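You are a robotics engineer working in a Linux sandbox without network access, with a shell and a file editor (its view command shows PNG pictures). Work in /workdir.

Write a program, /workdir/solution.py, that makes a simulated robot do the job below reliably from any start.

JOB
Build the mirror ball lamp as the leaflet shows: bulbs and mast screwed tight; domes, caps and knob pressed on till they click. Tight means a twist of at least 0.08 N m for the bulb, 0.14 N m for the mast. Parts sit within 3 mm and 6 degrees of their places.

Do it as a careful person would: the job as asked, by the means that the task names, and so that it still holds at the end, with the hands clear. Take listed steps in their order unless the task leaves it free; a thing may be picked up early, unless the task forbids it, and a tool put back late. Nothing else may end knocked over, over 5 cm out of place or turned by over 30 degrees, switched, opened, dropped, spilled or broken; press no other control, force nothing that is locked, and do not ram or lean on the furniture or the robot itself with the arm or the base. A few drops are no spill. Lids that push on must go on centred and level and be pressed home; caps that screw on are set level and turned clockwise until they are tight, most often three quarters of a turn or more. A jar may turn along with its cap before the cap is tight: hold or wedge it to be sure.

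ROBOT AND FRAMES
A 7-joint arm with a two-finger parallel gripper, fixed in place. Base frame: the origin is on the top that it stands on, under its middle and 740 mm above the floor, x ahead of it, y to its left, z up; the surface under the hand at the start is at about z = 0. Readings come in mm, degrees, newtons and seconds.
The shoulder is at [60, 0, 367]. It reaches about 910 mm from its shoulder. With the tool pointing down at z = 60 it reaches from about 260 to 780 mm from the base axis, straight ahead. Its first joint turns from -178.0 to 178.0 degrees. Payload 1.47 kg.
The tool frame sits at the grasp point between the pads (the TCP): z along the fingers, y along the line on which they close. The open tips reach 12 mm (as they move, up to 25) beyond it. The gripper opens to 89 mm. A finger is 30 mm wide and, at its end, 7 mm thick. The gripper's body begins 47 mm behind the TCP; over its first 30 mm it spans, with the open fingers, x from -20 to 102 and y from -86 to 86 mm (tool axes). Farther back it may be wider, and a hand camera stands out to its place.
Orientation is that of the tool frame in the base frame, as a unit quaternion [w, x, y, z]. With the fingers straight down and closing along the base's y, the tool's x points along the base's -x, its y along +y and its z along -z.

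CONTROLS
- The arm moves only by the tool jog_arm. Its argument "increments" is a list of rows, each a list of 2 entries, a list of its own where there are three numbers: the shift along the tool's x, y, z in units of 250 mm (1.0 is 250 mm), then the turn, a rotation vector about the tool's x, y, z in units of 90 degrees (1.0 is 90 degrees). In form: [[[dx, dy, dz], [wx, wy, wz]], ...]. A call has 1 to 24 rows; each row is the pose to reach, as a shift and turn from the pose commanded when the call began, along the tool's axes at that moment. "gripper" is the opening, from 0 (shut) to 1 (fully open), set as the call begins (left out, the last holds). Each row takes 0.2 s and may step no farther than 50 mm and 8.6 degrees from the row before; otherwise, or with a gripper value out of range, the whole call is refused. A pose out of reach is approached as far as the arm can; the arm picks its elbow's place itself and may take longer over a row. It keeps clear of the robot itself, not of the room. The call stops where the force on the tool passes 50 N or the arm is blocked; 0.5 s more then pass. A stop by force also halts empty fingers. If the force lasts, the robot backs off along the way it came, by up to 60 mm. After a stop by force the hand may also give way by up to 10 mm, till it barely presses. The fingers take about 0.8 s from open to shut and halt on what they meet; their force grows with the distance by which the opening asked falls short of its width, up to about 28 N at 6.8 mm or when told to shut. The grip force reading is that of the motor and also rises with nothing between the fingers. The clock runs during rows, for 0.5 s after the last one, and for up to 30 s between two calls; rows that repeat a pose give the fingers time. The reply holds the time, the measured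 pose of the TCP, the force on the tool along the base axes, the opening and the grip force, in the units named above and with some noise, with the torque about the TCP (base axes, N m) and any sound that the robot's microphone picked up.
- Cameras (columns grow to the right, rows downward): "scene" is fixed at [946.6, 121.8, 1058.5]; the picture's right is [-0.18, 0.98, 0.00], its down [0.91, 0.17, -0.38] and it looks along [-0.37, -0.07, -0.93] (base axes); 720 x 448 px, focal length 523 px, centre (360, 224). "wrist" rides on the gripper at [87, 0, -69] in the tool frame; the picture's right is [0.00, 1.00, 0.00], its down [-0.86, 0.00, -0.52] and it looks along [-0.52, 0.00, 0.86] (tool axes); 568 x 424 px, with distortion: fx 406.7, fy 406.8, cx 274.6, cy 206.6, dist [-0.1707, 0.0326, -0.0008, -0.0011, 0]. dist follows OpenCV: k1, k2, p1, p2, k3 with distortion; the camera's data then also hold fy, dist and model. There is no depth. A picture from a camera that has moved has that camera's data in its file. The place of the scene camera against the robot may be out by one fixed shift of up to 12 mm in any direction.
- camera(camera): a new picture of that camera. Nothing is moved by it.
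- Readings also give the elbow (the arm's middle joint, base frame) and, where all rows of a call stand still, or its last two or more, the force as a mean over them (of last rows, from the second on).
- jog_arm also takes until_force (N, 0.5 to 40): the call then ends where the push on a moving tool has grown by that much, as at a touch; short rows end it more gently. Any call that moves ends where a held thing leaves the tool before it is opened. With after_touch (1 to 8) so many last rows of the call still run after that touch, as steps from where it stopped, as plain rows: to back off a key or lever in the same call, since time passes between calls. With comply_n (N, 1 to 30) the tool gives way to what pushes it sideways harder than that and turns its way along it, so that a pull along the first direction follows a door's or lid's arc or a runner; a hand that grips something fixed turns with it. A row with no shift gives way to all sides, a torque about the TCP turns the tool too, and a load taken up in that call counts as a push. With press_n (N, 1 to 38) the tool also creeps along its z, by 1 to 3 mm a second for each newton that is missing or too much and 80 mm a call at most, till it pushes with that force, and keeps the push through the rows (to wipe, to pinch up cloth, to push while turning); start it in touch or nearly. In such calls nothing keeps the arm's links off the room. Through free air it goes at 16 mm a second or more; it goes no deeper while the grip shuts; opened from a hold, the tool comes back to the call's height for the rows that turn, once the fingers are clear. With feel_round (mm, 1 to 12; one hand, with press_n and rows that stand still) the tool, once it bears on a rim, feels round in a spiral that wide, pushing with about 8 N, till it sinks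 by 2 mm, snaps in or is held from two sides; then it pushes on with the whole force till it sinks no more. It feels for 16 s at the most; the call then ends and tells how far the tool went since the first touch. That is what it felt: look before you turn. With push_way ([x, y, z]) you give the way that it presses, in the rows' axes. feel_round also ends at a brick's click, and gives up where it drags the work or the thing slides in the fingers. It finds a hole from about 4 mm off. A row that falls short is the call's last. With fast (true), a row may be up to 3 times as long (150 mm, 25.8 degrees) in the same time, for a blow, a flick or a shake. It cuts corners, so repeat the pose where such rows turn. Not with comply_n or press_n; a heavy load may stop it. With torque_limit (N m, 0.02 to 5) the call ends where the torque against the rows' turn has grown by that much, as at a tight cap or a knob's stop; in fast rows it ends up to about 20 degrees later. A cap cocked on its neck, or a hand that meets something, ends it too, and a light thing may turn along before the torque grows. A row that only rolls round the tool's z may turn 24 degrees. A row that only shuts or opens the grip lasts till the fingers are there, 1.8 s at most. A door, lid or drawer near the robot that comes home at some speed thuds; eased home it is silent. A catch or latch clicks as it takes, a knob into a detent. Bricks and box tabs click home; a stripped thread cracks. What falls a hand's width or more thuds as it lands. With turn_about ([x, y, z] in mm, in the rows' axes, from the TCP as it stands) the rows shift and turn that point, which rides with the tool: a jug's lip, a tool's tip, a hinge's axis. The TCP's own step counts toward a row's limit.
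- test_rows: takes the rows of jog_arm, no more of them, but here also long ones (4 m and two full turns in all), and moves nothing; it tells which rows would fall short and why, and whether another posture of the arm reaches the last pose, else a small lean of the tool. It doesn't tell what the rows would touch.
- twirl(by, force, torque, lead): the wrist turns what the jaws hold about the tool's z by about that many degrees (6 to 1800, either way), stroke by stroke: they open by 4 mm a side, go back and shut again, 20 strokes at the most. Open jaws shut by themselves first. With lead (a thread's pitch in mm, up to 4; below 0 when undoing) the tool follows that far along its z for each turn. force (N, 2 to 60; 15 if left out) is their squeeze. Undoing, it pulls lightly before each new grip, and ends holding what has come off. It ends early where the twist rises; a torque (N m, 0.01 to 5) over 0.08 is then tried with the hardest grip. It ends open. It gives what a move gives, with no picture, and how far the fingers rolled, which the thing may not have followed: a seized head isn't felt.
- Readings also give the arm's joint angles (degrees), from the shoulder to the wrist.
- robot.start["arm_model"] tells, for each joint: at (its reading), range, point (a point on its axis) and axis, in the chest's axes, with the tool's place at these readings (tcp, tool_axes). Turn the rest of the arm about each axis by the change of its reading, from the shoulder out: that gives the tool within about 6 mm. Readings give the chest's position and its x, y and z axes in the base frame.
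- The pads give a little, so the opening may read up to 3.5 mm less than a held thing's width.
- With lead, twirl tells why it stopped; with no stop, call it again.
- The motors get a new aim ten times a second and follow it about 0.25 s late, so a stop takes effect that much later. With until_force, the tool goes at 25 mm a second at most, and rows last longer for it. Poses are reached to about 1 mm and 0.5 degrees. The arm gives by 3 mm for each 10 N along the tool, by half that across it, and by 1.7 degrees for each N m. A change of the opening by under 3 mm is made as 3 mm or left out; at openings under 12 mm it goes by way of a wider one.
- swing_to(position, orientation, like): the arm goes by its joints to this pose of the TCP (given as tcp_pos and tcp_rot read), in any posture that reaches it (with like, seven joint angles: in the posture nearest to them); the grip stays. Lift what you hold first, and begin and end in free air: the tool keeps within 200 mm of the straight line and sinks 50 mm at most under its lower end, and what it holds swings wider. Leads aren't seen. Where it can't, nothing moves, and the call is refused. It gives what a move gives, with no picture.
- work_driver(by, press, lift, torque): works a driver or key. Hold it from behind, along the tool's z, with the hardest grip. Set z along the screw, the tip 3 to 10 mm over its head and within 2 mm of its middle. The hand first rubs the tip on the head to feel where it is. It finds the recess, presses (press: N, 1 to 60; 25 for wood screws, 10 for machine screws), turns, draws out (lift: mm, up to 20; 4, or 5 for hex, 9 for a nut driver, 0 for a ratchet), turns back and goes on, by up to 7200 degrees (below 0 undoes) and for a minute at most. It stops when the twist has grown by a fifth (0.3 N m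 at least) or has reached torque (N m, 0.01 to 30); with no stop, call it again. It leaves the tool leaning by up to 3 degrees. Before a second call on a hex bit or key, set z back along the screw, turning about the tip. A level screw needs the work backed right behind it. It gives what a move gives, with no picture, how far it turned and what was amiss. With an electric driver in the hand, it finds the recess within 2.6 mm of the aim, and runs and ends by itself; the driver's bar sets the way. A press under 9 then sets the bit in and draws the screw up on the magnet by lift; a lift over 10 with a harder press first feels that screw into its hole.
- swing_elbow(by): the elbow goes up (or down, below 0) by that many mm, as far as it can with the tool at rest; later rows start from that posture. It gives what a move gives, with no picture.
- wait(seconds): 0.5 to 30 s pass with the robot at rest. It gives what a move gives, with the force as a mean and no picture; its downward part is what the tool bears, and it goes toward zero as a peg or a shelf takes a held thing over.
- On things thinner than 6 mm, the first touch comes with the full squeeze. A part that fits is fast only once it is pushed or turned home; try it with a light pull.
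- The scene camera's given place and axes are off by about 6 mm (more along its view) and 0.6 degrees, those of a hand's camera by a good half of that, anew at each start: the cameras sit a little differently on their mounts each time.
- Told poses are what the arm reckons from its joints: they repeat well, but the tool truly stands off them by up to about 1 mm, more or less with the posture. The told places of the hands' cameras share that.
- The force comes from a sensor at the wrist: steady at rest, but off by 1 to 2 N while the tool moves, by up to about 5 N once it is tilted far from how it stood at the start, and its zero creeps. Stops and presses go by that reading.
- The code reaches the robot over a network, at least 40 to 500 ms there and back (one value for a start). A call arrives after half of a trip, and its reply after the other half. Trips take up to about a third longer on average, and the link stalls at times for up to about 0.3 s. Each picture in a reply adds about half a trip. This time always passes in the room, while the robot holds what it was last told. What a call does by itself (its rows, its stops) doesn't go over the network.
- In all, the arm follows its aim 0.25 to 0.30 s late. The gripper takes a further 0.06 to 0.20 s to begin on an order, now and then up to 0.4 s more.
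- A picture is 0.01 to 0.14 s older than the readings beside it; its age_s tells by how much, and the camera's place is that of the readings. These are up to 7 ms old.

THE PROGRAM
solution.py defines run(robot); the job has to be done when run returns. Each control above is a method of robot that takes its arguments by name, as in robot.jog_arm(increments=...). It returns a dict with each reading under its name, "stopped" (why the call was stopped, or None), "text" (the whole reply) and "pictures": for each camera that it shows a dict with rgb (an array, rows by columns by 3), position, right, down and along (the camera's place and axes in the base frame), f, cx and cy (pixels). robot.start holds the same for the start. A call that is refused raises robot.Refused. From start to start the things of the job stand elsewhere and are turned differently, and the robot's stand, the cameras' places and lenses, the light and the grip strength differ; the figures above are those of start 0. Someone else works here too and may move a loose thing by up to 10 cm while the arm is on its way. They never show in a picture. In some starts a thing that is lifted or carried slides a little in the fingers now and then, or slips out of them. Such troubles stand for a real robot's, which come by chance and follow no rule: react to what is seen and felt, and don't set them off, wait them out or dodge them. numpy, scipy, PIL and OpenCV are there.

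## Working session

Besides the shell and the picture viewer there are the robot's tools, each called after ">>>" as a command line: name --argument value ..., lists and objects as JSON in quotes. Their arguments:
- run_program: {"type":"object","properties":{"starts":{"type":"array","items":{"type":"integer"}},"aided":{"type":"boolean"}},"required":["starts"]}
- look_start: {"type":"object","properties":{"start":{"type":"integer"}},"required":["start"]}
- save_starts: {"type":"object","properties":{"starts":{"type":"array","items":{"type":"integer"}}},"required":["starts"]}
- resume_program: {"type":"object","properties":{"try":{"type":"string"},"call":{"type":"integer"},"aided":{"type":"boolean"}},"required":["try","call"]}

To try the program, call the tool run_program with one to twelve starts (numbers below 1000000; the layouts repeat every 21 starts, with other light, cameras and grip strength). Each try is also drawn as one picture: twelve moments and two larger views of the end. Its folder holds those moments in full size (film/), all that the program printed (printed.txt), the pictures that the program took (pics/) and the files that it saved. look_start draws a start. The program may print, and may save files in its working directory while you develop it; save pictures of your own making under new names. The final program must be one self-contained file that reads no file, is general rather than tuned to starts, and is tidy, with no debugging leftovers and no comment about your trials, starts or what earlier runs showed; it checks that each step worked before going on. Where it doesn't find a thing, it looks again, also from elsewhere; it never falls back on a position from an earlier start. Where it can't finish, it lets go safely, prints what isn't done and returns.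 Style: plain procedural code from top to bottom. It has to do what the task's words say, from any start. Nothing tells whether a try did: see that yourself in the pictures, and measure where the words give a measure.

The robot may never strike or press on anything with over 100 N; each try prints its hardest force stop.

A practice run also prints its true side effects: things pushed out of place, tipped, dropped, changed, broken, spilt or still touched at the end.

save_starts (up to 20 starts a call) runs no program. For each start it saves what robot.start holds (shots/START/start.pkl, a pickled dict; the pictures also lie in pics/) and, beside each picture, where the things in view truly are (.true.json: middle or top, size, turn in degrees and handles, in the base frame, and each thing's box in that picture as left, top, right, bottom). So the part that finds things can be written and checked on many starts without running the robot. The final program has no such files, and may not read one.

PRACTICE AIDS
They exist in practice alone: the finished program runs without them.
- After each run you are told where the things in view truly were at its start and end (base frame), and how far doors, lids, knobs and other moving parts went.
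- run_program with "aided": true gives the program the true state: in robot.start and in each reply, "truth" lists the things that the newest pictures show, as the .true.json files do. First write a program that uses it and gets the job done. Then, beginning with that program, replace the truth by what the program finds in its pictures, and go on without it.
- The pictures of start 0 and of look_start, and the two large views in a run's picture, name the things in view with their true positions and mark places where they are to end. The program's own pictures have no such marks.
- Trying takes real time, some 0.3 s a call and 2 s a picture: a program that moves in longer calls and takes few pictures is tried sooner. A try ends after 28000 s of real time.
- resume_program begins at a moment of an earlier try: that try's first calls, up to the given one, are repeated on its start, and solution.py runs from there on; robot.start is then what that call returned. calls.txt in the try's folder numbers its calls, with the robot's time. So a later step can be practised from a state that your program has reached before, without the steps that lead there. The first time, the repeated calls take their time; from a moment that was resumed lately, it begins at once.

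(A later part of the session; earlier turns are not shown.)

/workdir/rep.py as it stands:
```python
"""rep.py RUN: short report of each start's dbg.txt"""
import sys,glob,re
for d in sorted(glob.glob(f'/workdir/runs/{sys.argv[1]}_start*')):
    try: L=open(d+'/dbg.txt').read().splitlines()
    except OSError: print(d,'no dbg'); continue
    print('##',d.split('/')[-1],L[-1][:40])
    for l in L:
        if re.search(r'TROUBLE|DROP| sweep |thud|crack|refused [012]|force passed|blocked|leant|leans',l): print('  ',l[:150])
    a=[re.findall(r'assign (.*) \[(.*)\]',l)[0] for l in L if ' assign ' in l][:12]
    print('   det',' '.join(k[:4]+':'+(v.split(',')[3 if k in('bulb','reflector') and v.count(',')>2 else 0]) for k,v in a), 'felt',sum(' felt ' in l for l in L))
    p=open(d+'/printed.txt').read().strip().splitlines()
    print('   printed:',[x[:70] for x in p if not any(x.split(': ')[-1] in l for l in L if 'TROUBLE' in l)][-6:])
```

>>> run_program --starts '[178,179,180,181,182,183,184,185,186,187,188,189]'

```text
start 178: the program ran to its end; ended at 1846 s after 945 calls; force stops 0; side effects: none; picture: runs/045_start178/film.png
truly, at the start (base frame, mm): lamp base middle [318.0, -389.0, 33.0], turned -45.0 degrees; reflector middle [40.0, -400.0, 8.0], turned 82.0 degrees; reflector middle [110.0, -211.0, 8.0], turned 3.0 degrees; reflector middle [62.0, -281.0, 8.0], turned 120.0 degrees; reflector middle [-2.0, -327.0, 8.0], turned -101.0 degrees; collar middle [186.0, -598.0, 7.0], turned 44.0 degrees; mirror ball middle [519.0, -438.0, 45.0], turned 151.0 degrees; bulb middle [286.0, -548.0, 13.0], turned 44.0 degrees; red dome middle [283.0, -196.0, 25.0], turned 113.0 degrees; bulb middle [73.0, -470.0, 13.0], turned -150.0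 degrees; yellow dome middle [489.0, -556.0, 25.0], turned -141.0 degrees; bulb middle [146.0, -342.0, 13.0], turned -148.0 degrees; green dome middle [-83.0, -262.0, 25.0], turned 93.0 degrees; bulb middle [383.0, -579.0, 13.0], turned 79.0 degrees; blue dome middle [181.0, -126.0, 25.0], turned 93.0 degrees; fuse cap middle [451.0, -731.0, 14.0], turned 30.0 degrees
truly, at the end (base frame, mm): lamp base middle [318.0, -389.0, 33.0], turned -45.0 degrees; mirror ball middle [319.0, -389.0, 150.0], turned 170.0 degrees; red dome middle [230.0, -378.0, 78.0], turned -152.0 degrees; yellow dome middle [329.0, -477.0, 78.0], turned -149.0 degrees; green dome middle [407.0, -399.0, 78.0], turned 114.0 degrees; blue dome middle [308.0, -300.0, 78.0], turned -24.0 degrees; fuse cap middle [367.0, -341.0, 62.0], turned 150.0 degrees; speed knob middle [270.0, -437.0, 53.0], turned 133.0 degrees; mast middle [318.0, -389.0, 128.0], turned -126.0 degrees; tip cap middle [318.0, -389.0, 205.0], turned 6.0 degrees; leaflet middle [525.0, -192.0, 133.0], turned -48.0 degrees; bulb rack middle [193.0, -511.0, 9.0], turned -45.0 degrees
bulb: the fingers met something on their way to the part
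bulb: the fingers met something on their way to the part
bulb: the fingers met something on their way to the part
bulb: the bulb is not where it was
The lamp is built.

start 179: the program ran to its end; ended at 1813 s after 919 calls; force stops 0; side effects: none; picture: runs/045_start179/film.png
truly, at the start (base frame, mm): lamp base middle [530.0, -35.0, 33.0], turned 135.0 degrees; reflector middle [839.0, -123.0, 8.0], turned 83.0 degrees; reflector middle [781.0, -59.0, 8.0], turned 139.0 degrees; reflector middle [806.0, -315.0, 8.0], turned -179.0 degrees; reflector middle [868.0, -58.0, 8.0], turned 44.0 degrees; fuse middle [573.0, 170.0, 21.0], turned 135.0 degrees; collar middle [542.0, 218.0, 7.0], turned 38.0 degrees; mirror ball middle [435.0, 240.0, 45.0], turned -115.0 degrees; bulb middle [474.0, -173.0, 13.0], turned 8.0 degrees; red dome middle [587.0, -215.0, 25.0], turned -146.0 degrees; bulb middle [693.0, -97.0, 13.0], turned -8.0 degrees; yellow dome middle [258.0, 30.0, 25.0], turned 145.0 degrees; bulb middle [480.0, 142.0, 13.0], turned -44.0 degrees; green dome middle [635.0, -316.0, 38.0], turned 136.0 degrees; bulb middle [648.0, 204.0, 13.0], turned 3.0 degrees; blue dome middle [731.0, -171.0, 25.0], turned 130.0 degrees
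truly, at the end (base frame, mm): lamp base middle [530.0, -36.0, 33.0], turned 135.0 degrees; collar middle [530.0, -36.0, 99.0], turned -3.0 degrees; mirror ball middle [530.0, -36.0, 150.0], turned -130.0 degrees; red dome middle [619.0, -46.0, 78.0], turned 76.0 degrees; yellow dome middle [519.0, 53.0, 78.0], turned 76.0 degrees; green dome middle [442.0, -26.0, 78.0], turned -178.0 degrees; blue dome middle [541.0, -124.0, 78.0], turned -76.0 degrees; fuse cap middle [482.0, -84.0, 62.0], turned 119.0 degrees; speed knob middle [578.0, 13.0, 53.0], turned 29.0 degrees; mast middle [530.0, -36.0, 128.0], turned 49.0 degrees; tip cap middle [530.0, -36.0, 205.0], turned 50.0 degrees; leaflet middle [350.0, -303.0, 133.0], turned 128.0 degrees; bulb rack middle [656.0, 87.0, 9.0], turned 135.0 degrees
The lamp is built.

start 180: the program ran to its end; ended at 1547 s after 860 calls; force stops 0; side effects: none; picture: runs/045_start180/film.png
truly, at the start (base frame, mm): lamp base middle [413.0, 162.0, 33.0], turned 46.0 degrees; reflector middle [200.0, -174.0, 8.0], turned -77.0 degrees; reflector middle [400.0, -41.0, 8.0], turned -48.0 degrees; reflector middle [283.0, -120.0, 8.0], turned 159.0 degrees; reflector middle [355.0, -94.0, 8.0], turned -139.0 degrees; fuse middle [629.0, 99.0, 21.0], turned 45.0 degrees; collar middle [623.0, 250.0, 7.0], turned 162.0 degrees; mirror ball middle [513.0, 337.0, 45.0], turned 69.0 degrees; bulb middle [673.0, 198.0, 13.0], turned 28.0 degrees; red dome middle [288.0, -230.0, 25.0], turned -136.0 degrees; bulb middle [459.0, 0.0, 13.0], turned -26.0 degrees; yellow dome middle [524.0, 486.0, 25.0], turned -174.0 degrees; bulb middle [419.0, -145.0, 13.0], turned -127.0 degrees; green dome middle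 [207.0, 51.0, 25.0], turned -126.0 degrees; bulb middle [745.0, 102.0, 11.0], turned -58.0 degrees; blue dome middle [329.0, -5.0, 25.0], turned 132.0 degrees
truly, at the end (base frame, mm): lamp base middle [413.0, 162.0, 33.0], turned 45.0 degrees; collar middle [413.0, 162.0, 99.0], turned -155.0 degrees; mirror ball middle [412.0, 162.0, 150.0], turned 99.0 degrees; red dome middle [403.0, 73.0, 78.0], turned -14.0 degrees; yellow dome middle [501.0, 173.0, 78.0], turned -72.0 degrees; green dome middle [422.0, 250.0, 78.0], turned -19.0 degrees; blue dome middle [324.0, 151.0, 78.0], turned 74.0 degrees; fuse cap middle [364.0, 210.0, 62.0], turned -60.0 degrees; speed knob middle [461.0, 114.0, 53.0], turned -172.0 degrees; mast middle [413.0, 162.0, 128.0], turned -144.0 degrees; tip cap middle [413.0, 162.0, 205.0], turned -89.0 degrees; leaflet middle [242.0, 313.0, 133.0], turned 52.0 degrees; bulb rack middle [547.0, 17.0, 9.0], turned 45.0 degrees
mast: the mast slipped out of the fingers
The lamp is built.

start 181: the program ran to its end; ended at 2603 s after 1142 calls; force stops 0; side effects: none; picture: runs/045_start181/film.png
truly, at the start (base frame, mm): lamp base middle [424.0, 141.0, 33.0], turned 45.0 degrees; reflector middle [286.0, -245.0, 8.0], turned -50.0 degrees; reflector middle [326.0, 12.0, 8.0], turned -83.0 degrees; reflector middle [577.0, -41.0, 8.0], turned -51.0 degrees; reflector middle [391.0, -93.0, 8.0], turned -157.0 degrees; fuse middle [629.0, 99.0, 21.0], turned 45.0 degrees; collar middle [744.0, 289.0, 7.0], turned 100.0 degrees; mirror ball middle [730.0, 176.0, 45.0], turned -56.0 degrees; bulb middle [479.0, 26.0, 13.0], turned 158.0 degrees; red dome middle [246.0, 66.0, 25.0], turned -157.0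 degrees; bulb middle [571.0, 114.0, 13.0], turned 111.0 degrees; yellow dome middle [613.0, 298.0, 25.0], turned 160.0 degrees; bulb middle [529.0, 69.0, 13.0], turned 112.0 degrees; green dome middle [435.0, -169.0, 25.0], turned -154.0 degrees; bulb middle [566.0, 228.0, 13.0], turned 15.0 degrees; blue dome middle [197.0, -227.0, 25.0], turned 25.0 degrees
truly, at the end (base frame, mm): lamp base middle [424.0, 141.0, 33.0], turned 45.0 degrees; collar middle [424.0, 141.0, 99.0], turned 110.0 degrees; mirror ball middle [424.0, 141.0, 150.0], turned -114.0 degrees; red dome middle [412.0, 53.0, 78.0], turned -49.0 degrees; yellow dome middle [512.0, 151.0, 78.0], turned -45.0 degrees; green dome middle [435.0, 230.0, 78.0], turned 89.0 degrees; blue dome middle [335.0, 131.0, 78.0], turned 105.0 degrees; fuse cap middle [376.0, 190.0, 62.0], turned 61.0 degrees; speed knob middle [471.0, 93.0, 53.0], turned -72.0 degrees; mast middle [424.0, 141.0, 128.0], turned -46.0 degrees; tip cap middle [424.0, 141.0, 205.0], turned -150.0 degrees; leaflet middle [252.0, 334.0, 133.0], turned 60.0 degrees; bulb rack middle [549.0, 14.0, 9.0], turned 46.0 degrees
bulb: the bulb lies otherwise than it seemed
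bulb: the fingers met something on their way to the part
bulb: the fingers met something on their way to the part
bulb: the fingers met something on their way to the part
bulb: the fingers met something on their way to the part
bulb: the fingers met something on their way to the part
bulb: the fingers met something on their way to the part
bulb: the fingers met something on their way to the part
bulb: the fingers met something on their way to the part
bulb: the fingers did not close on the bulb
the bulb does not sit between the fingers as it should
bulb: the bulb lies otherwise than it seemed
red dome: the fingers met something on their way to the part
The lamp is built.

start 182: the program ran to its end; ended at 1841 s after 969 calls; force stops 0; side effects: none; picture: runs/045_start182/film.png
truly, at the start (base frame, mm): lamp base middle [468.0, 204.0, 33.0], turned 135.0 degrees; reflector middle [410.0, 33.0, 8.0], turned -149.0 degrees; reflector middle [350.0, -21.0, 8.0], turned 26.0 degrees; reflector middle [387.0, -182.0, 8.0], turned -93.0 degrees; reflector middle [324.0, -110.0, 8.0], turned -49.0 degrees; fuse middle [671.0, 138.0, 21.0], turned 46.0 degrees; collar middle [809.0, 291.0, 7.0], turned -27.0 degrees; mirror ball middle [798.0, 413.0, 45.0], turned -55.0 degrees; bulb middle [208.0, -131.0, 13.0], turned 46.0 degrees; red dome middle [423.0, -70.0, 25.0], turned -152.0 degrees; bulb middle [247.0, -216.0, 13.0], turned -118.0 degrees; yellow dome middle [688.0, 234.0, 25.0], turned -57.0 degrees; bulb middle [480.0, -141.0, 13.0], turned -36.0 degrees; green dome middle [234.0, -43.0, 38.0], turned 11.0 degrees; bulb middle [723.0, 99.0, 13.0], turned 152.0 degrees; blue dome middle [305.0, 132.0, 25.0], turned -143.0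 degrees
truly, at the end (base frame, mm): lamp base middle [468.0, 203.0, 33.0], turned 135.0 degrees; mirror ball middle [468.0, 203.0, 150.0], turned -12.0 degrees; red dome middle [556.0, 192.0, 78.0], turned -59.0 degrees; yellow dome middle [458.0, 292.0, 78.0], turned 75.0 degrees; green dome middle [380.0, 214.0, 78.0], turned 130.0 degrees; blue dome middle [478.0, 115.0, 78.0], turned -42.0 degrees; fuse cap middle [420.0, 155.0, 62.0], turned -76.0 degrees; speed knob middle [516.0, 251.0, 53.0], turned -41.0 degrees; tip cap middle [468.0, 203.0, 205.0], turned 80.0 degrees; leaflet middle [211.0, 398.0, 133.0], turned 37.0 degrees; bulb rack middle [590.0, 54.0, 9.0], turned 46.0 degrees
The lamp is built.

start 183: the program ran to its end; ended at 1808 s after 926 calls; force stops 0; side effects: none; picture: runs/045_start183/film.png
truly, at the start (base frame, mm): lamp base middle [424.0, 141.0, 33.0], turned 45.0 degrees; reflector middle [303.0, 33.0, 8.0], turned -105.0 degrees; reflector middle [341.0, -209.0, 8.0], turned -171.0 degrees; reflector middle [378.0, -45.0, 8.0], turned -35.0 degrees; reflector middle [386.0, -153.0, 8.0], turned -58.0 degrees; fuse middle [669.0, 189.0, 21.0], turned 47.0 degrees; collar middle [514.0, 465.0, 7.0], turned 45.0 degrees; mirror ball middle [638.0, 524.0, 45.0], turned -137.0 degrees; bulb middle [272.0, 149.0, 13.0], turned -31.0 degrees; red dome middle [192.0, 48.0, 38.0], turned 58.0 degrees; bulb middle [332.0, 252.0, 13.0], turned 93.0 degrees; yellow dome middle [528.0, 313.0, 25.0], turned -149.0 degrees; bulb middle [610.0, 1.0, 13.0], turned 16.0 degrees; green dome middle [239.0, -44.0, 25.0], turned -12.0 degrees; bulb middle [744.0, 148.0, 13.0], turned -45.0 degrees; blue dome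 middle [215.0, -236.0, 25.0], turned 179.0 degrees
truly, at the end (base frame, mm): lamp base middle [424.0, 142.0, 33.0], turned 45.0 degrees; mirror ball middle [424.0, 142.0, 150.0], turned -62.0 degrees; red dome middle [413.0, 54.0, 78.0], turned 42.0 degrees; yellow dome middle [512.0, 152.0, 78.0], turned -91.0 degrees; green dome middle [435.0, 230.0, 78.0], turned 89.0 degrees; blue dome middle [335.0, 132.0, 78.0], turned 89.0 degrees; fuse cap middle [376.0, 190.0, 62.0], turned 117.0 degrees; speed knob middle [472.0, 94.0, 53.0], turned 99.0 degrees; tip cap middle [424.0, 142.0, 205.0], turned 163.0 degrees; bulb rack middle [590.0, 105.0, 9.0], turned 47.0 degrees; leaflet middle [249.0, 348.0, 133.0], turned 53.0 degrees
bulb: the bulb lies otherwise than it seemed
bulb: the bulb lies otherwise than it seemed
bulb: the bulb lies otherwise than it seemed
bulb: the bulb is not where it was
green dome: the green dome is not where it was
The lamp is built.

start 184: the program ran to its end; ended at 1867 s after 936 calls; force stops 0; side effects: none; picture: runs/045_start184/film.png
truly, at the start (base frame, mm): lamp base middle [451.0, 225.0, 33.0], turned -49.0 degrees; reflector middle [401.0, -6.0, 8.0], turned 134.0 degrees; reflector middle [274.0, -150.0, 8.0], turned 61.0 degrees; reflector middle [328.0, 16.0, 8.0], turned 28.0 degrees; reflector middle [385.0, -120.0, 8.0], turned 74.0 degrees; fuse middle [673.0, 203.0, 21.0], turned 42.0 degrees; collar middle [477.0, 441.0, 7.0], turned 133.0 degrees; mirror ball middle [772.0, 321.0, 45.0], turned -22.0 degrees; bulb middle [541.0, 32.0, 13.0], turned -42.0 degrees; red dome middle [238.0, 155.0, 25.0], turned 32.0 degrees; bulb middle [326.0, -87.0, 13.0], turned -110.0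 degrees; yellow dome middle [532.0, 586.0, 25.0], turned -64.0 degrees; bulb middle [458.0, -51.0, 13.0], turned -59.0 degrees; green dome middle [232.0, -5.0, 38.0], turned 41.0 degrees; bulb middle [641.0, 357.0, 13.0], turned -176.0 degrees; blue dome middle [273.0, 75.0, 38.0], turned 66.0 degrees
truly, at the end (base frame, mm): lamp base middle [450.0, 224.0, 33.0], turned -49.0 degrees; mirror ball middle [450.0, 224.0, 150.0], turned -146.0 degrees; red dome middle [363.0, 241.0, 78.0], turned -108.0 degrees; yellow dome middle [454.0, 135.0, 78.0], turned 57.0 degrees; green dome middle [538.0, 207.0, 78.0], turned -23.0 degrees; blue dome middle [447.0, 313.0, 78.0], turned 63.0 degrees; fuse cap middle [502.0, 268.0, 62.0], turned 38.0 degrees; speed knob middle [399.0, 180.0, 54.0], turned -115.0 degrees; tip cap middle [450.0, 224.0, 205.0], turned 51.0 degrees; leaflet middle [232.0, 463.0, 133.0], turned 39.0 degrees; bulb rack middle [586.0, 124.0, 9.0], turned 42.0 degrees
The lamp is built.

start 185: the program ran to its end; ended at 1639 s after 859 calls; force stops 0; side effects: none; picture: runs/045_start185/film.png
truly, at the start (base frame, mm): lamp base middle [389.0, 106.0, 33.0], turned 45.0 degrees; reflector middle [231.0, -45.0, 8.0], turned 63.0 degrees; reflector middle [225.0, -233.0, 8.0], turned -173.0 degrees; reflector middle [310.0, -311.0, 8.0], turned -151.0 degrees; reflector middle [299.0, -183.0, 8.0], turned 65.0 degrees; fuse middle [586.0, 73.0, 21.0], turned 45.0 degrees; collar middle [584.0, 373.0, 7.0], turned -1.0 degrees; mirror ball middle [763.0, 281.0, 45.0], turned 112.0 degrees; bulb middle [314.0, -73.0, 13.0], turned 20.0 degrees; red dome middle [275.0, 209.0, 25.0], turned 167.0 degrees;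 bulb middle [395.0, -191.0, 13.0], turned 52.0 degrees; yellow dome middle [434.0, 307.0, 25.0], turned 165.0 degrees; bulb middle [483.0, -143.0, 13.0], turned -133.0 degrees; green dome middle [146.0, -157.0, 25.0], turned 176.0 degrees; bulb middle [511.0, 241.0, 13.0], turned -20.0 degrees; blue dome middle [212.0, 40.0, 25.0], turned -137.0 degrees
truly, at the end (base frame, mm): lamp base middle [389.0, 106.0, 33.0], turned 45.0 degrees; mirror ball middle [389.0, 107.0, 150.0], turned -69.0 degrees; red dome middle [378.0, 18.0, 78.0], turned -61.0 degrees; yellow dome middle [477.0, 117.0, 78.0], turned -46.0 degrees; green dome middle [400.0, 195.0, 78.0], turned 79.0 degrees; blue dome middle [300.0, 96.0, 78.0], turned 63.0 degrees; fuse cap middle [341.0, 155.0, 62.0], turned -99.0 degrees; speed knob middle [437.0, 58.0, 53.0], turned -165.0 degrees; tip cap middle [389.0, 106.0, 205.0], turned -108.0 degrees; bulb rack middle [504.0, -11.0, 9.0], turned 45.0 degrees
The lamp is built.

start 186: the program ran to its end; ended at 1820 s after 1002 calls; force stops 0; side effects: none; picture: runs/045_start186/film.png
truly, at the start (base frame, mm): lamp base middle [495.0, 212.0, 33.0], turned 45.0 degrees; reflector middle [368.0, -207.0, 8.0], turned -158.0 degrees; reflector middle [338.0, 78.0, 8.0], turned 39.0 degrees; fuse middle [700.0, 170.0, 21.0], turned 45.0 degrees; collar middle [679.0, 313.0, 7.0], turned 104.0 degrees; mirror ball middle [682.0, 433.0, 45.0], turned -26.0 degrees; bulb middle [380.0, 308.0, 13.0], turned -124.0 degrees; red dome middle [277.0, 133.0, 38.0], turned 17.0 degrees; bulb middle [764.0, 290.0, 13.0], turned -49.0 degrees; yellow dome middle [619.0, 524.0, 25.0], turned -97.0 degrees; bulb middle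 [634.0, 41.0, 13.0], turned 124.0 degrees; green dome middle [464.0, -71.0, 25.0], turned 146.0 degrees; bulb middle [459.0, 33.0, 13.0], turned 130.0 degrees; blue dome middle [389.0, 13.0, 38.0], turned 32.0 degrees; fuse cap middle [558.0, 378.0, 14.0], turned 72.0 degrees; speed knob middle [815.0, 223.0, 10.0], turned -109.0 degrees
truly, at the end (base frame, mm): lamp base middle [495.0, 211.0, 33.0], turned 45.0 degrees; mirror ball middle [494.0, 212.0, 150.0], turned 36.0 degrees; red dome middle [484.0, 123.0, 78.0], turned -57.0 degrees; yellow dome middle [583.0, 222.0, 78.0], turned 13.0 degrees; green dome middle [505.0, 300.0, 78.0], turned 90.0 degrees; blue dome middle [406.0, 201.0, 78.0], turned 92.0 degrees; fuse cap middle [446.0, 259.0, 62.0], turned 43.0 degrees; speed knob middle [543.0, 163.0, 53.0], turned -126.0 degrees; tip cap middle [495.0, 211.0, 205.0], turned -64.0 degrees; leaflet middle [258.0, 404.0, 133.0], turned 48.0 degrees; bulb rack middle [617.0, 87.0, 9.0], turned 45.0 degrees
The lamp is built.

start 187: the program ran to its end; ended at 1766 s after 784 calls; force stops 0; side effects: none; picture: runs/045_start187/film.png
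truly, at the start (base frame, mm): lamp base middle [419.0, 219.0, 33.0], turned 47.0 degrees; reflector middle [492.0, -79.0, 8.0], turned 19.0 degrees; reflector middle [267.0, -48.0, 8.0], turned 58.0 degrees; reflector middle [332.0, 86.0, 8.0], turned 118.0 degrees; reflector middle [330.0, -80.0, 8.0], turned -99.0 degrees; fuse middle [629.0, 170.0, 21.0], turned 45.0 degrees; collar middle [388.0, 392.0, 7.0], turned -161.0 degrees; mirror ball middle [530.0, 563.0, 45.0], turned 21.0 degrees; bulb middle [391.0, 34.0, 13.0], turned 145.0 degrees; red dome middle [230.0, 179.0, 25.0], turned 142.0 degrees; bulb middle [282.0, 48.0, 13.0], turned -41.0 degrees; yellow dome middle [604.0, 445.0, 25.0], turned -150.0 degrees; bulb middle [715.0, 246.0, 13.0], turned -161.0 degrees; green dome middle [207.0, 10.0, 25.0], turned 25.0 degrees; bulb middle [636.0, 236.0, 13.0], turned -48.0 degrees; blue dome middle [291.0, -160.0, 25.0], turned 34.0 degrees
truly, at the end (base frame, mm): lamp base middle [419.0, 219.0, 33.0], turned 46.0 degrees; mirror ball middle [419.0, 218.0, 150.0], turned 52.0 degrees; red dome middle [411.0, 130.0, 78.0], turned -58.0 degrees; yellow dome middle [507.0, 232.0, 78.0], turned -45.0 degrees; green dome middle [428.0, 307.0, 78.0], turned 91.0 degrees; blue dome middle [331.0, 206.0, 78.0], turned 106.0 degrees; fuse cap middle [370.0, 266.0, 62.0], turned 88.0 degrees; speed knob middle [469.0, 172.0, 53.0], turned -122.0 degrees; tip cap middle [419.0, 219.0, 205.0], turned -2.0 degrees; leaflet middle [218.0, 430.0, 133.0], turned 48.0 degrees; bulb rack middle [546.0, 86.0, 9.0], turned 45.0 degrees
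fuse cap: the fingers did not close on the fuse cap
green dome: the green dome is not where it was
The lamp is built.

start 188: the program ran to its end; ended at 1867 s after 892 calls; force stops 0; side effects: none; picture: runs/045_start188/film.png
truly, at the start (base frame, mm): lamp base middle [500.0, -150.0, 33.0], turned 0.0 degrees; reflector middle [551.0, -397.0, 8.0], turned -153.0 degrees; reflector middle [96.0, -174.0, 8.0], turned 178.0 degrees; reflector middle [491.0, -8.0, 8.0], turned 144.0 degrees; reflector middle [206.0, -196.0, 8.0], turned 176.0 degrees; fuse middle [615.0, -325.0, 21.0], turned 0.0 degrees; collar middle [719.0, -342.0, 7.0], turned -38.0 degrees; mirror ball middle [708.0, -148.0, 45.0], turned 95.0 degrees; bulb middle [353.0, -372.0, 13.0], turned -80.0 degrees; red dome middle [322.0, -29.0, 38.0], turned 5.0 degrees; bulb middle [424.0, -396.0, 13.0], turned -50.0 degrees; yellow dome middle [870.0, -146.0, 25.0], turned 86.0 degrees; bulb middle [711.0, -244.0, 13.0], turned 39.0 degrees; green dome middle [255.0, -304.0, 25.0], turned -24.0 degrees; bulb middle [561.0, -1.0, 13.0], turned -103.0 degrees; blue dome middle [296.0, -131.0, 25.0], turned 66.0 degrees
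truly, at the end (base frame, mm): lamp base middle [499.0, -150.0, 33.0], turned 0.0 degrees; collar middle [499.0, -150.0, 99.0], turned 176.0 degrees; mirror ball middle [499.0, -150.0, 150.0], turned 50.0 degrees; red dome middle [429.0, -205.0, 78.0], turned -71.0 degrees; yellow dome middle [569.0, -205.0, 78.0], turned -65.0 degrees; green dome middle [569.0, -95.0, 78.0], turned 149.0 degrees; blue dome middle [429.0, -95.0, 78.0], turned 30.0 degrees; fuse cap middle [499.0, -82.0, 62.0], turned 151.0 degrees; speed knob middle [499.0, -218.0, 53.0], turned 124.0 degrees; mast middle [499.0, -150.0, 128.0], turned -102.0 degrees; tip cap middle [499.0, -150.0, 205.0], turned 100.0 degrees; leaflet middle [403.0, 140.0, 133.0], turned -2.0 degrees; bulb rack middle [498.0, -325.0, 9.0], turned 0.0 degrees
bulb: the bulb lies otherwise than it seemed
bulb: the bulb lies otherwise than it seemed
The lamp is built.

start 189: the program ran to its end; ended at 1986 s after 881 calls; force stops 0; side effects: none; picture: runs/045_start189/film.png
truly, at the start (base frame, mm): lamp base middle [518.0, 152.0, 33.0], turned 48.0 degrees; reflector middle [420.0, -123.0, 8.0], turned 40.0 degrees; reflector middle [485.0, -183.0, 8.0], turned -52.0 degrees; reflector middle [348.0, 199.0, 8.0], turned 41.0 degrees; reflector middle [338.0, -225.0, 8.0], turned -22.0 degrees; fuse middle [679.0, 96.0, 21.0], turned 45.0 degrees; collar middle [701.0, 191.0, 7.0], turned 160.0 degrees; mirror ball middle [683.0, 315.0, 45.0], turned 44.0 degrees; bulb middle [605.0, -77.0, 13.0], turned 2.0 degrees; red dome middle [425.0, 295.0, 25.0], turned 68.0 degrees; bulb middle [292.0, -31.0, 13.0], turned 145.0 degrees; yellow dome middle [548.0, 495.0, 25.0],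 turned -127.0 degrees; bulb middle [700.0, 18.0, 13.0], turned -50.0 degrees; green dome middle [385.0, -2.0, 25.0], turned -13.0 degrees; bulb middle [559.0, -121.0, 13.0], turned -57.0 degrees; blue dome middle [264.0, -165.0, 25.0], turned 68.0 degrees
truly, at the end (base frame, mm): lamp base middle [517.0, 152.0, 33.0], turned 48.0 degrees; mirror ball middle [517.0, 151.0, 150.0], turned 93.0 degrees; red dome middle [512.0, 63.0, 78.0], turned -57.0 degrees; yellow dome middle [605.0, 167.0, 78.0], turned -73.0 degrees; green dome middle [523.0, 241.0, 78.0], turned -166.0 degrees; blue dome middle [430.0, 136.0, 78.0], turned -7.0 degrees; fuse cap middle [467.0, 197.0, 62.0], turned 101.0 degrees; speed knob middle [568.0, 106.0, 53.0], turned -47.0 degrees; tip cap middle [517.0, 152.0, 205.0], turned 99.0 degrees; bulb rack middle [595.0, 13.0, 9.0], turned 45.0 degrees
reflector: the fingers did not close on the reflector
blue dome: the blue dome slipped out of the fingers
top cap: the top cap is not where it was
The lamp is built.
```

```bash
cd /workdir; ls; wc -l src/*; python3 rep.py 045 | tail -60
```

```text
bak
big.py
big_data.py
build.sh
drops.py
ed.py
empty.py
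exp.py
exp0.py
fake.py
felt.py
final.py
lib0.py
meas.py
meas2.py
mont.py
off.py
ov.py
pics
rep.py
runs
seg.py
shots
smoke.py
smoke2.py
sol.py
sol_old.py
solution.py
src
start0
stress.py
stress1.py
stress2.py
t_arm.py
t_ball.py
t_big.py
t_big2.py
t_big3.py
t_big4.py
t_big5.py
t_det.py
t_dome.py
t_ends.py
t_ends2.py
t_fuse.py
t_hand.py
t_map.py
t_map2.py
t_maps.py
t_mem.py
t_moves.py
t_outline.py
t_plan.py
t_post.py
t_pre.py
t_rake.py
t_rake2.py
t_rec.py
t_rect.py
t_refit.py
t_rel.py
t_route.py
t_self.py
t_shape.py
t_sv.py
t_sw.py
tmp
vw.py
vw2.py
    88 src/a_head.py
   111 src/b_parts.py
   122 src/c_arm.py
   108 src/c_room.py
   386 src/d_pictures.py
   277 src/e_finding.py
   190 src/f_motion.py
   345 src/g_looking.py
   241 src/h_planning.py
   234 src/i_handling.py
   144 src/ib_raking.py
   284 src/j_building.py
    62 src/z_dbg.py
  2592 total
   det blue:0.63 gree:0.63 yell:0.61 red :0.71 ball:0.74 fuse:0.9 coll:0.94 top :0.94 mast:0.53 bulb:0.77 refl:0.78 knob:0.86 felt 2
   printed: ['The lamp is built.']
## 045_start179 917|1810 checkpoint end
   det blue:0.61 gree:0.6 yell:0.58 red :0.81 ball:0.66 fuse:0.9 coll:0.92 top :0.96 mast:0.66 bulb:0.81 refl:0.79 knob:0.79 felt 3
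   printed: ['The lamp is built.']
## 045_start180 858|1545 checkpoint end
   430|864 TROUBLE the mast slipped out of the fingers
   det blue:0.6 gree:0.72 yell:0.82 red :0.81 ball:0.68 fuse:0.89 coll:0.89 top :0.97 mast:0.68 bulb:0.71 refl:0.75 knob:0.81 felt 1
   printed: ['The lamp is built.']
## 045_start181 1140|2600 checkpoint end
   317|646 TROUBLE the bulb lies otherwise than it seemed
   373|824 TROUBLE the fingers met something on their way to the part
   387|880 TROUBLE the fingers met something on their way to the part
   404|940 TROUBLE the fingers met something on their way to the part
   419|998 TROUBLE the fingers met something on their way to the part
   435|1056 TROUBLE the fingers met something on their way to the part
   451|1114 TROUBLE the fingers met something on their way to the part
   465|1167 TROUBLE the fingers met something on their way to the part
   486|1235 TROUBLE the fingers met something on their way to the part
   504|1298 TROUBLE the fingers did not close on the bulb
   617|1590 TROUBLE the bulb lies otherwise than it seemed
   951|2278 TROUBLE the fingers met something on their way to the part
   det blue:0.45 gree:0.72 yell:0.66 red :0.77 ball:0.68 fuse:0.9 coll:0.91 top :0.96 mast:0.63 bulb:0.72 refl:0.72 knob:0.86 felt 0
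   printed: ['the bulb does not sit between the fingers as it should', 'The lamp is built.']
## 045_start182 967|1838 checkpoint end
   det blue:0.58 gree:0.56 yell:0.68 red :0.72 ball:0.7 fuse:0.88 coll:0.89 top :0.93 mast:0.64 bulb:0.77 refl:0.73 knob:0.75 felt 4
   printed: ['The lamp is built.']
## 045_start183 924|1806 checkpoint end
   316|657 TROUBLE the bulb lies otherwise than it seemed
   346|725 TROUBLE the bulb lies otherwise than it seemed
   389|860 TROUBLE the bulb lies otherwise than it seemed
   433|948 TROUBLE the bulb is not where it was
   640|1379 TROUBLE the green dome is not where it was
   det blue:0.52 gree:0.48 yell:0.49 red :0.61 ball:0.63 fuse:0.79 coll:0.92 top :0.84 mast:0.74 bulb:0.66 refl:0.68 knob:0.68 felt 1
   printed: ['The lamp is built.']
## 045_start184 934|1864 checkpoint end
   det blue:0.37 gree:0.4 yell:0.52 red :0.6 ball:0.71 fuse:0.82 coll:0.81 top :0.84 mast:0.7 bulb:0.74 refl:0.68 knob:0.83 felt 1
   printed: ['The lamp is built.']
## 045_start185 857|1636 checkpoint end
   det blue:0.52 gree:0.58 yell:0.5 red :0.69 ball:0.62 fuse:0.78 coll:0.81 top :0.82 mast:0.67 bulb:0.79 refl:0.71 knob:0.76 felt 1
   printed: ['The lamp is built.']
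## 045_start186 1000|1818 checkpoint end
   det blue:0.42 gree:0.68 yell:0.61 red :0.64 ball:0.68 fuse:0.77 coll:0.83 top :0.54 mast:0.62 bulb:0.76 refl:0.72 knob:0.85 felt 2
   printed: ['The lamp is built.']
## 045_start187 782|1762 checkpoint end
   111|235 TROUBLE the fingers did not close on the fuse cap
   525|1306 TROUBLE the green dome is not where it was
   det blue:0.47 gree:0.49 yell:0.41 red :0.58 ball:0.7 fuse:0.71 coll:0.54 top :0.92 mast:0.68 bulb:0.8 refl:0.7 knob:0.8 felt 0
   printed: ['The lamp is built.']
## 045_start188 890|1864 checkpoint end
   248|453 TROUBLE the bulb lies otherwise than it seemed
   251|462 TROUBLE the bulb lies otherwise than it seemed
   det blue:0.6 gree:0.61 yell:0.52 red :0.78 ball:0.64 fuse:0.85 coll:0.85 top :0.96 mast:0.78 bulb:0.82 refl:0.74 knob:0.65 felt 1
   printed: ['The lamp is built.']
## 045_start189 879|1982 checkpoint end
   221|448 TROUBLE the fingers did not close on the reflector
   514|1327 TROUBLE the blue dome slipped out of the fingers
   831|1901 TROUBLE the top cap is not where it was
   det blue:0.56 gree:0.55 yell:0.61 red :0.81 ball:0.6 fuse:0.87 coll:0.81 top :0.89 mast:0.63 bulb:0.77 refl:0.78 knob:0.76 felt 1
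   printed: ['The lamp is built.']
```

```bash
cd /workdir; cat src/h_planning.py
```

```text
# ---------------------------------------------------------------- choosing grasps and ways to set down

BACK = 80.0  # How far the empty hand stands off a part when it looks at it.
LIFT = UP * 60  # How a part is lifted off the table.
PAD_HALF_WIDTH, PAD_LENGTH = 15.0, 36.0
THIN = 8.0  # Only the very tips or corners of the fingers get round a thinner part where it lies.

# A plan to take a part holds its cost, the thing, the tool's pose in the part's frame before the fingers shut (grasp)
# and after (grip), the width between the fingers then, their opening before, the joint angles behind the part,
# and the shift that lifts it.
NO_PLAN = dict(cost=np.inf)


def spun(frames, step=15):
    """These poses, each turned about its own z in steps."""
    turns = np.array([pose([0, 0, 0], turn(UP, angle)) for angle in range(0, 360, step)])
    return (np.reshape(frames, (-1, 1, 4, 4)) @ turns).reshape(-1, 4, 4)


def grips_of(kind, grip):
    """Ways to hold a part between these heights: tool poses in the part's frame, their slants and their costs.

    The slant is the angle between the fingers and the part's axis; below 0 the camera is on the side of its foot.
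    """
    (low, high), width = grip, grip_width(kind, grip)
    slants, sides, depths = (grid.ravel() for grid in np.meshgrid(
        np.arange(-180, 180, 10), (-13, -10, -7, 0, 7, 10, 13), (1.2, 2.5, 4, 7, 11, 16, 22)))
    axes = Rotation.from_euler("Y", slants[:, None] + 180, degrees=True).as_matrix()
    middles = np.column_stack([sides, 0 * sides, tip_depth(width) - depths])
    grips = np.tile(np.eye(4), (len(axes), 1, 1))
    grips[:, :3, :3], grips[:, :3, 3] = axes, UP * (low + high) / 2 - np.einsum("nab,nb->na", axes, middles)
    line = middles[:, None] + axes[:, None, 2] * np.linspace(-0.5, 0.5, 21)[:, None] * (high - low)
    behind = tip_depth(width) - line[..., 2]
    touching = ((np.abs(line[..., 0]) < PAD_HALF_WIDTH - 2) & (behind > 1) & (behind < PAD_LENGTH)).mean(axis=1)
    costs = 4 * (1 - touching) ** 2 + (sides / 8) ** 2 + 3 / depths + depths / 60
    hand = hand_balls(width + 6)
    hand[:, 3] += 7 * (hand[:, 2] < -60)
    usable = clearance(place_balls(grips, hand), [dict(kind=kind, pose=np.eye(4))], table=False) > 2
    usable &= np.where(np.abs(sides) > 10, (width < THIN) & (depths < 2), touching > 0.45)
    usable &= (sides == 0) | (np.abs(np.sin(np.radians(slants))) > 0.3)
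    return grips[usable], slants[usable], costs[usable]


def rate(tools, shut, opening, things, lift):
    """Rates tool poses at which the fingers shut or open. The hand must be free there, along the lift and behind.

    Gives the joint angles at the pose, at the end of the lift and behind it, and the costs.
    """
    joints, costs = np.zeros((len(tools), 3, 7)), np.full(len(tools), np.inf)
    narrow, wide = hand_balls(shut), hand_balls(opening)
    balls = place_balls(tools, np.vstack([narrow, wide]))
    live = np.flatnonzero((balls[..., 2] - balls[..., 3]).min(axis=1) > 1.3)
    gaps = np.minimum(clearance(balls[live], things, table=False), stand_clearance(balls[live]) - 8)
    live, gaps = live[gaps > 0.8], gaps[gaps > 0.8]
    if not len(live):
        return joints, costs
    tools = tools[live]
    at, free = postures(tools)
    joints[live, 0], strain = at, posture_cost(at)
    for i, (way, hand) in enumerate([(lift, narrow), (-BACK * tools[:, :3, 2], wide)]):
        joints[live, i + 1], reached = solve_joints(shifted(tools, way), at, rounds=12, settle=0)
        free &= reached
        strain = np.maximum(strain, posture_cost(joints[live, i + 1]))
        for share in (0.2, 0.5, 1):
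            passing = place_balls(shifted(tools, way * share)[free], hand)
            gaps[free] = np.minimum(gaps[free], np.minimum(clearance(passing, things), stand_clearance(passing) - 8))
    body = place_balls(tools[free], wide[wide[:, 3] > 10])
    arm = arm_clearance(joints[live[free]].reshape(-1, 7), things).reshape(-1, 3).min(axis=1)
    roomy = np.minimum(clearance(body, things), arm - 12)
    total = strain[free] + 6 / (np.abs(gaps[free]) + 1) + 12 / (np.abs(roomy) + 2)
    costs[live[free]] = np.where((roomy > 2) & (gaps[free] > 0.8), total, np.inf)
    return joints, costs


def tilt_cost(tools):
    """Small where the fingers point down, close along the table, and the camera looks down."""
    tilt = angle_between(tools[:, :3, 2], -UP)
    sight = angle_between(tools[:, :3, :3] @ state["camera_mount"][:3, 2], -UP)
    costs = (tilt / 45) ** 2 + (np.maximum(sight - 50, 0) / 25) ** 2 + (tools[:, 2, 1] / 0.2) ** 2
    return np.where((tilt < 95) & (np.abs(tools[:, 2, 1]) < 0.6), costs, np.inf)


def rate_places(thing, grip, width, places, lift):
    """Rates these poses of a part that is held in this grip."""
    joints, costs = rate(places @ grip, width, width + 11, obstacles([thing]), lift)
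    return joints, costs + tilt_cost(places @ grip)


def way_out(thing):
    """How a part is taken off its place: straight up, or along the table if the robot's stand overhangs it."""
    body = place_balls(thing["pose"][None], part_balls(thing["kind"]))
    if stand_clearance(body + np.outer([0.3, 0.6, 1], [*LIFT, 0])[:, None]).min() > 10:
        return LIFT
    ways = np.array([[*heading(yaw) * 70 + UP * 4, 0] for yaw in range(0, 360, 15)])[:, None]
    room = np.min([clearance(body + ways * share, obstacles([thing]), table=False) for share in (0.5, 1)], axis=0)
    return ways[np.minimum(stand_clearance(body + ways + [0, 0, 40, 0]), 3 * room).argmax(), 0, :3]


def rate_grasps(thing, grips, width):
    """For each grip the best way to take the part so, as a plan."""
    grasps = (spun(np.eye(4)) @ grips[:, None]).reshape(-1, 4, 4)
    tools = thing["pose"] @ grasps
    tilts = tilt_cost(tools)
    usable = np.flatnonzero(tilts < tilts.min() + 10)
    plans, lift = [NO_PLAN] * len(grips), way_out(thing)
    for spare, extra in ((18, 0), (7, 1.5)):
        opening = min(max(width + spare, 16), FULL_OPENING)
        joints, costs = rate(tools[usable], width, opening, obstacles([thing]), lift)
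        costs += tilts[usable] + extra + np.abs(joints[:, 2] - state["joints"]).max(axis=1) / 400
        for i, cost, behind in zip(usable, costs, joints[:, 2]):
            if cost < plans[i // 24]["cost"]:
                plans[i // 24] = dict(cost=cost, thing=thing, grasp=grasps[i], grip=grips[i // 24], width=width,
                                      opening=opening, behind=behind, lift=lift)
    return plans


def plan_grasp(thing, places, lift, grip=None):
    """The best way to take a part that also serves to bring it to one of the places."""
    kind, width = thing["kind"], grip_width(thing["kind"], grip)
    grips, slants, costs = grips_of(kind, grip or PARTS[kind]["grip"])
    # The camera tells how a part sits between the fingers best from aslant above a bulb, and from the side of a fuse.
    costs += 4 * ((kind == "bulb") & (slants < 55) | (kind == "fuse") & (np.abs(slants - 45) < 30))
    fingers = np.vstack([hand_balls(width), hand_balls(width + 11)])
    fingers = fingers[fingers[:, 2] > -15]
    least_place = np.full(len(grips), np.inf)
    for place in places[::5]:
        free = clearance(place_balls(place @ grips, fingers), obstacles([thing])) > 1.5
        least_place[free] = np.minimum(least_place, tilt_cost(place @ grips))[free]
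    least_take = np.min([tilt_cost(frame @ grips) for frame in spun(thing["pose"])], axis=0)
    bounds = costs + least_place + least_take
    order = np.argsort(bounds)[:np.isfinite(bounds).sum()]
    best, tried = NO_PLAN, []
    for batch in np.array_split(order, len(order) // 20 + 1):
        if not len(batch) or bounds[batch[0]] + 1.5 > best["cost"]:
            break
        for i, plan in zip(batch, rate_grasps(thing, grips[batch], width)):
            if costs[i] + plan["cost"] + least_place[i] + 0.7 < best["cost"] and tried.count(slants[i]) < 3:
                tried.append(slants[i])
                cost = costs[i] + plan["cost"] + rate_places(thing, grips[i], width, places, lift)[1].min()
                if cost < best["cost"]:
                    best = dict(plan, cost=cost, places=places)
    return best


def end_grips(kind):
    """Ways to hold a short part by its two ends, and their costs. A wide mouth gives the fingers a poor hold."""
    length, mouth = length_of(kind), PARTS[kind].get("mouth", 0)
    sides, depths, yaws = (grid.ravel() for grid in np.meshgrid((-8, -4, 0, 4, 8), (3, 5, 8, 14), (0, 180)))
    across = pose([0, 0, length / 2], [[0, 0, -1], [-1, 0, 0], [0, 1, 0]])
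    grips = [across @ pose([side, 0, depth - tip_depth(length)], turn(UP, yaw))
             for side, depth, yaw in zip(sides, depths, yaws)]
    return np.array(grips), 2 + (sides / 8) ** 2 + (3 + mouth) / depths + depths / 60 + 4 * (mouth > PAD_HALF_WIDTH)


def toppled_ball(thing):
    return thing["kind"] == "ball" and thing["pose"][2, 2] < 0.5


def grip_zones(thing):
    """The heights between which a part may be taken in order to move it; a toppled ball only round its belly."""
    part = PARTS[thing["kind"]]
    return [part["grip"]] * (not toppled_ball(thing)) + part.get("pinches", [])


def plan_pinch(thing):
    """A grasp that only gets a part out of a tight spot.

    It may be askew or graze the part: the fingers then straighten the part and push it into their middle.
    """
    kind, others, lift = thing["kind"], obstacles([thing]), way_out(thing)
    families = [(*grips_of(kind, grip)[::2], grip_width(kind, grip), (0, -10, 10, -20, 20, -30, 30))
                for grip in grip_zones(thing)]
    if length_of(kind) < FULL_OPENING - 10:
        families.append((*end_grips(kind), length_of(kind), (0, -8, 8)))
    level = axes_from(UP, thing["pose"][:3, 2] + [1e-3, 0, 0])
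    pivot = inverse(thing["pose"]) @ pose(grip_point(kind, thing["pose"]), level)
    best = NO_PLAN
    for grips, grip_costs, width, yaws in families:
        for yaw, aside in itertools.product(yaws, (0, -2.5, 2.5, -5, 5)):
            skew = pivot @ pose([0, aside, 0], turn(UP, yaw)) @ inverse(pivot)
            body = place_balls((thing["pose"] @ skew)[None], part_balls(kind))
            if (yaw or aside) and clearance(body, others, table=False)[0] < 0:
                continue
            grasps = (spun(skew, 10) @ grips[:, None]).reshape(-1, 4, 4)
            tools = thing["pose"] @ grasps
            costs = np.repeat(grip_costs, 36) + tilt_cost(tools) + abs(yaw) / 10 + abs(aside) / 5
            for spare in (14, 9, 5):
                opening = min(max(width + spare, 16), FULL_OPENING)
                tips = hand_balls(opening)
                tips = tips[(tips[:, 3] < 4) | (tips[:, 3] == 7)]
                usable = np.flatnonzero(costs < min(best["cost"] - 2 - 12 / spare, costs.min() + 7))
                usable = usable[clearance(place_balls(tools[usable], tips), others) > 0.8]
                graze = np.maximum(1 - clearance(place_balls(tools[usable], tips), [thing]), 0)
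                totals = costs[usable] + 12 / spare + np.where(graze < 3.5, 2 * graze, np.inf)
                order = np.argsort(totals)[:np.isfinite(totals).sum()]
                order = np.r_[order[:80], order[80::len(order) // 80 + 1]]
                joints, strains = rate(tools[usable[order]], width, opening, others, lift)
                for i, cost, behind in zip(usable[order], totals[order] + strains, joints[:, 2]):
                    if cost < best["cost"]:
                        best = dict(cost=cost, thing=thing, grasp=grasps[i], grip=grips[i // 36], width=width,
                                    opening=opening, behind=behind, lift=lift)
                        DBG['pinch'] = (yaw, aside, spare, width, float(graze[usable == i][0]))  # DBG
    return best


def places_on_lamp(kind, spot):
    """The poses at which the hand may let a part go on the lamp, and the lift above them at which it has to arrive."""
    meets, low, _ = PARTS[kind]["way"]
    return spun(state["lamp"]["pose"] @ pose([*spot, low])), UP * (meets - low + 30)


def free_spots(thing):
    """A few spots on the table that have much room round them and are easy to reach."""
    cells = state["table"][over_table(state["table"], -90)]
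    probes = np.vstack([[0, 0, 15], circle((0, 0, 15), 55, 8)[0], circle((0, 0, 150), 110, 8)[0]])
    balls = np.pad(cells[:, None] + probes, ((0, 0), (0, 0), (0, 1)))
    room = np.minimum(clearance(balls, obstacles([thing]), table=False), stand_clearance(balls))
    scores = (np.minimum(room, 60) - ((np.hypot(cells[:, 0], cells[:, 1]) - 470) / 30) ** 2
              - np.linalg.norm(cells - state["lamp"]["pose"][:3, 3], axis=1) / 60)
    spots = []
    for _ in range(2):
        spots.append(cells[scores.argmax()])
        scores[np.linalg.norm(cells - spots[-1], axis=1) < 100] = -np.inf
    return spots


def places_on_table(thing, rise):
    """Poses at which a part may be set down on the table with its axis at this rise.

    A part that lies is turned so that a hand that leans toward its top can take it again.
    """
    kind, spots = thing["kind"], free_spots(thing)
    if rise == 90:
        return spun([resting_pose(kind, spot, rise, 0) for spot in spots])
    ways = list(itertools.product(spots, range(0, 360, 30)))
    hands = [pose(spot + UP * 50, axes_from(-UP - 0.7 * heading(yaw), heading(yaw))) for spot, yaw in ways]
    costs = rate(np.array(hands), 50, 70, obstacles([thing]), LIFT)[1]
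    handy = [way for way, cost in zip(ways, costs) if cost <= np.median(costs)]
    return spun([resting_pose(kind, spot, rise, yaw) for spot, yaw in handy], 180)
```

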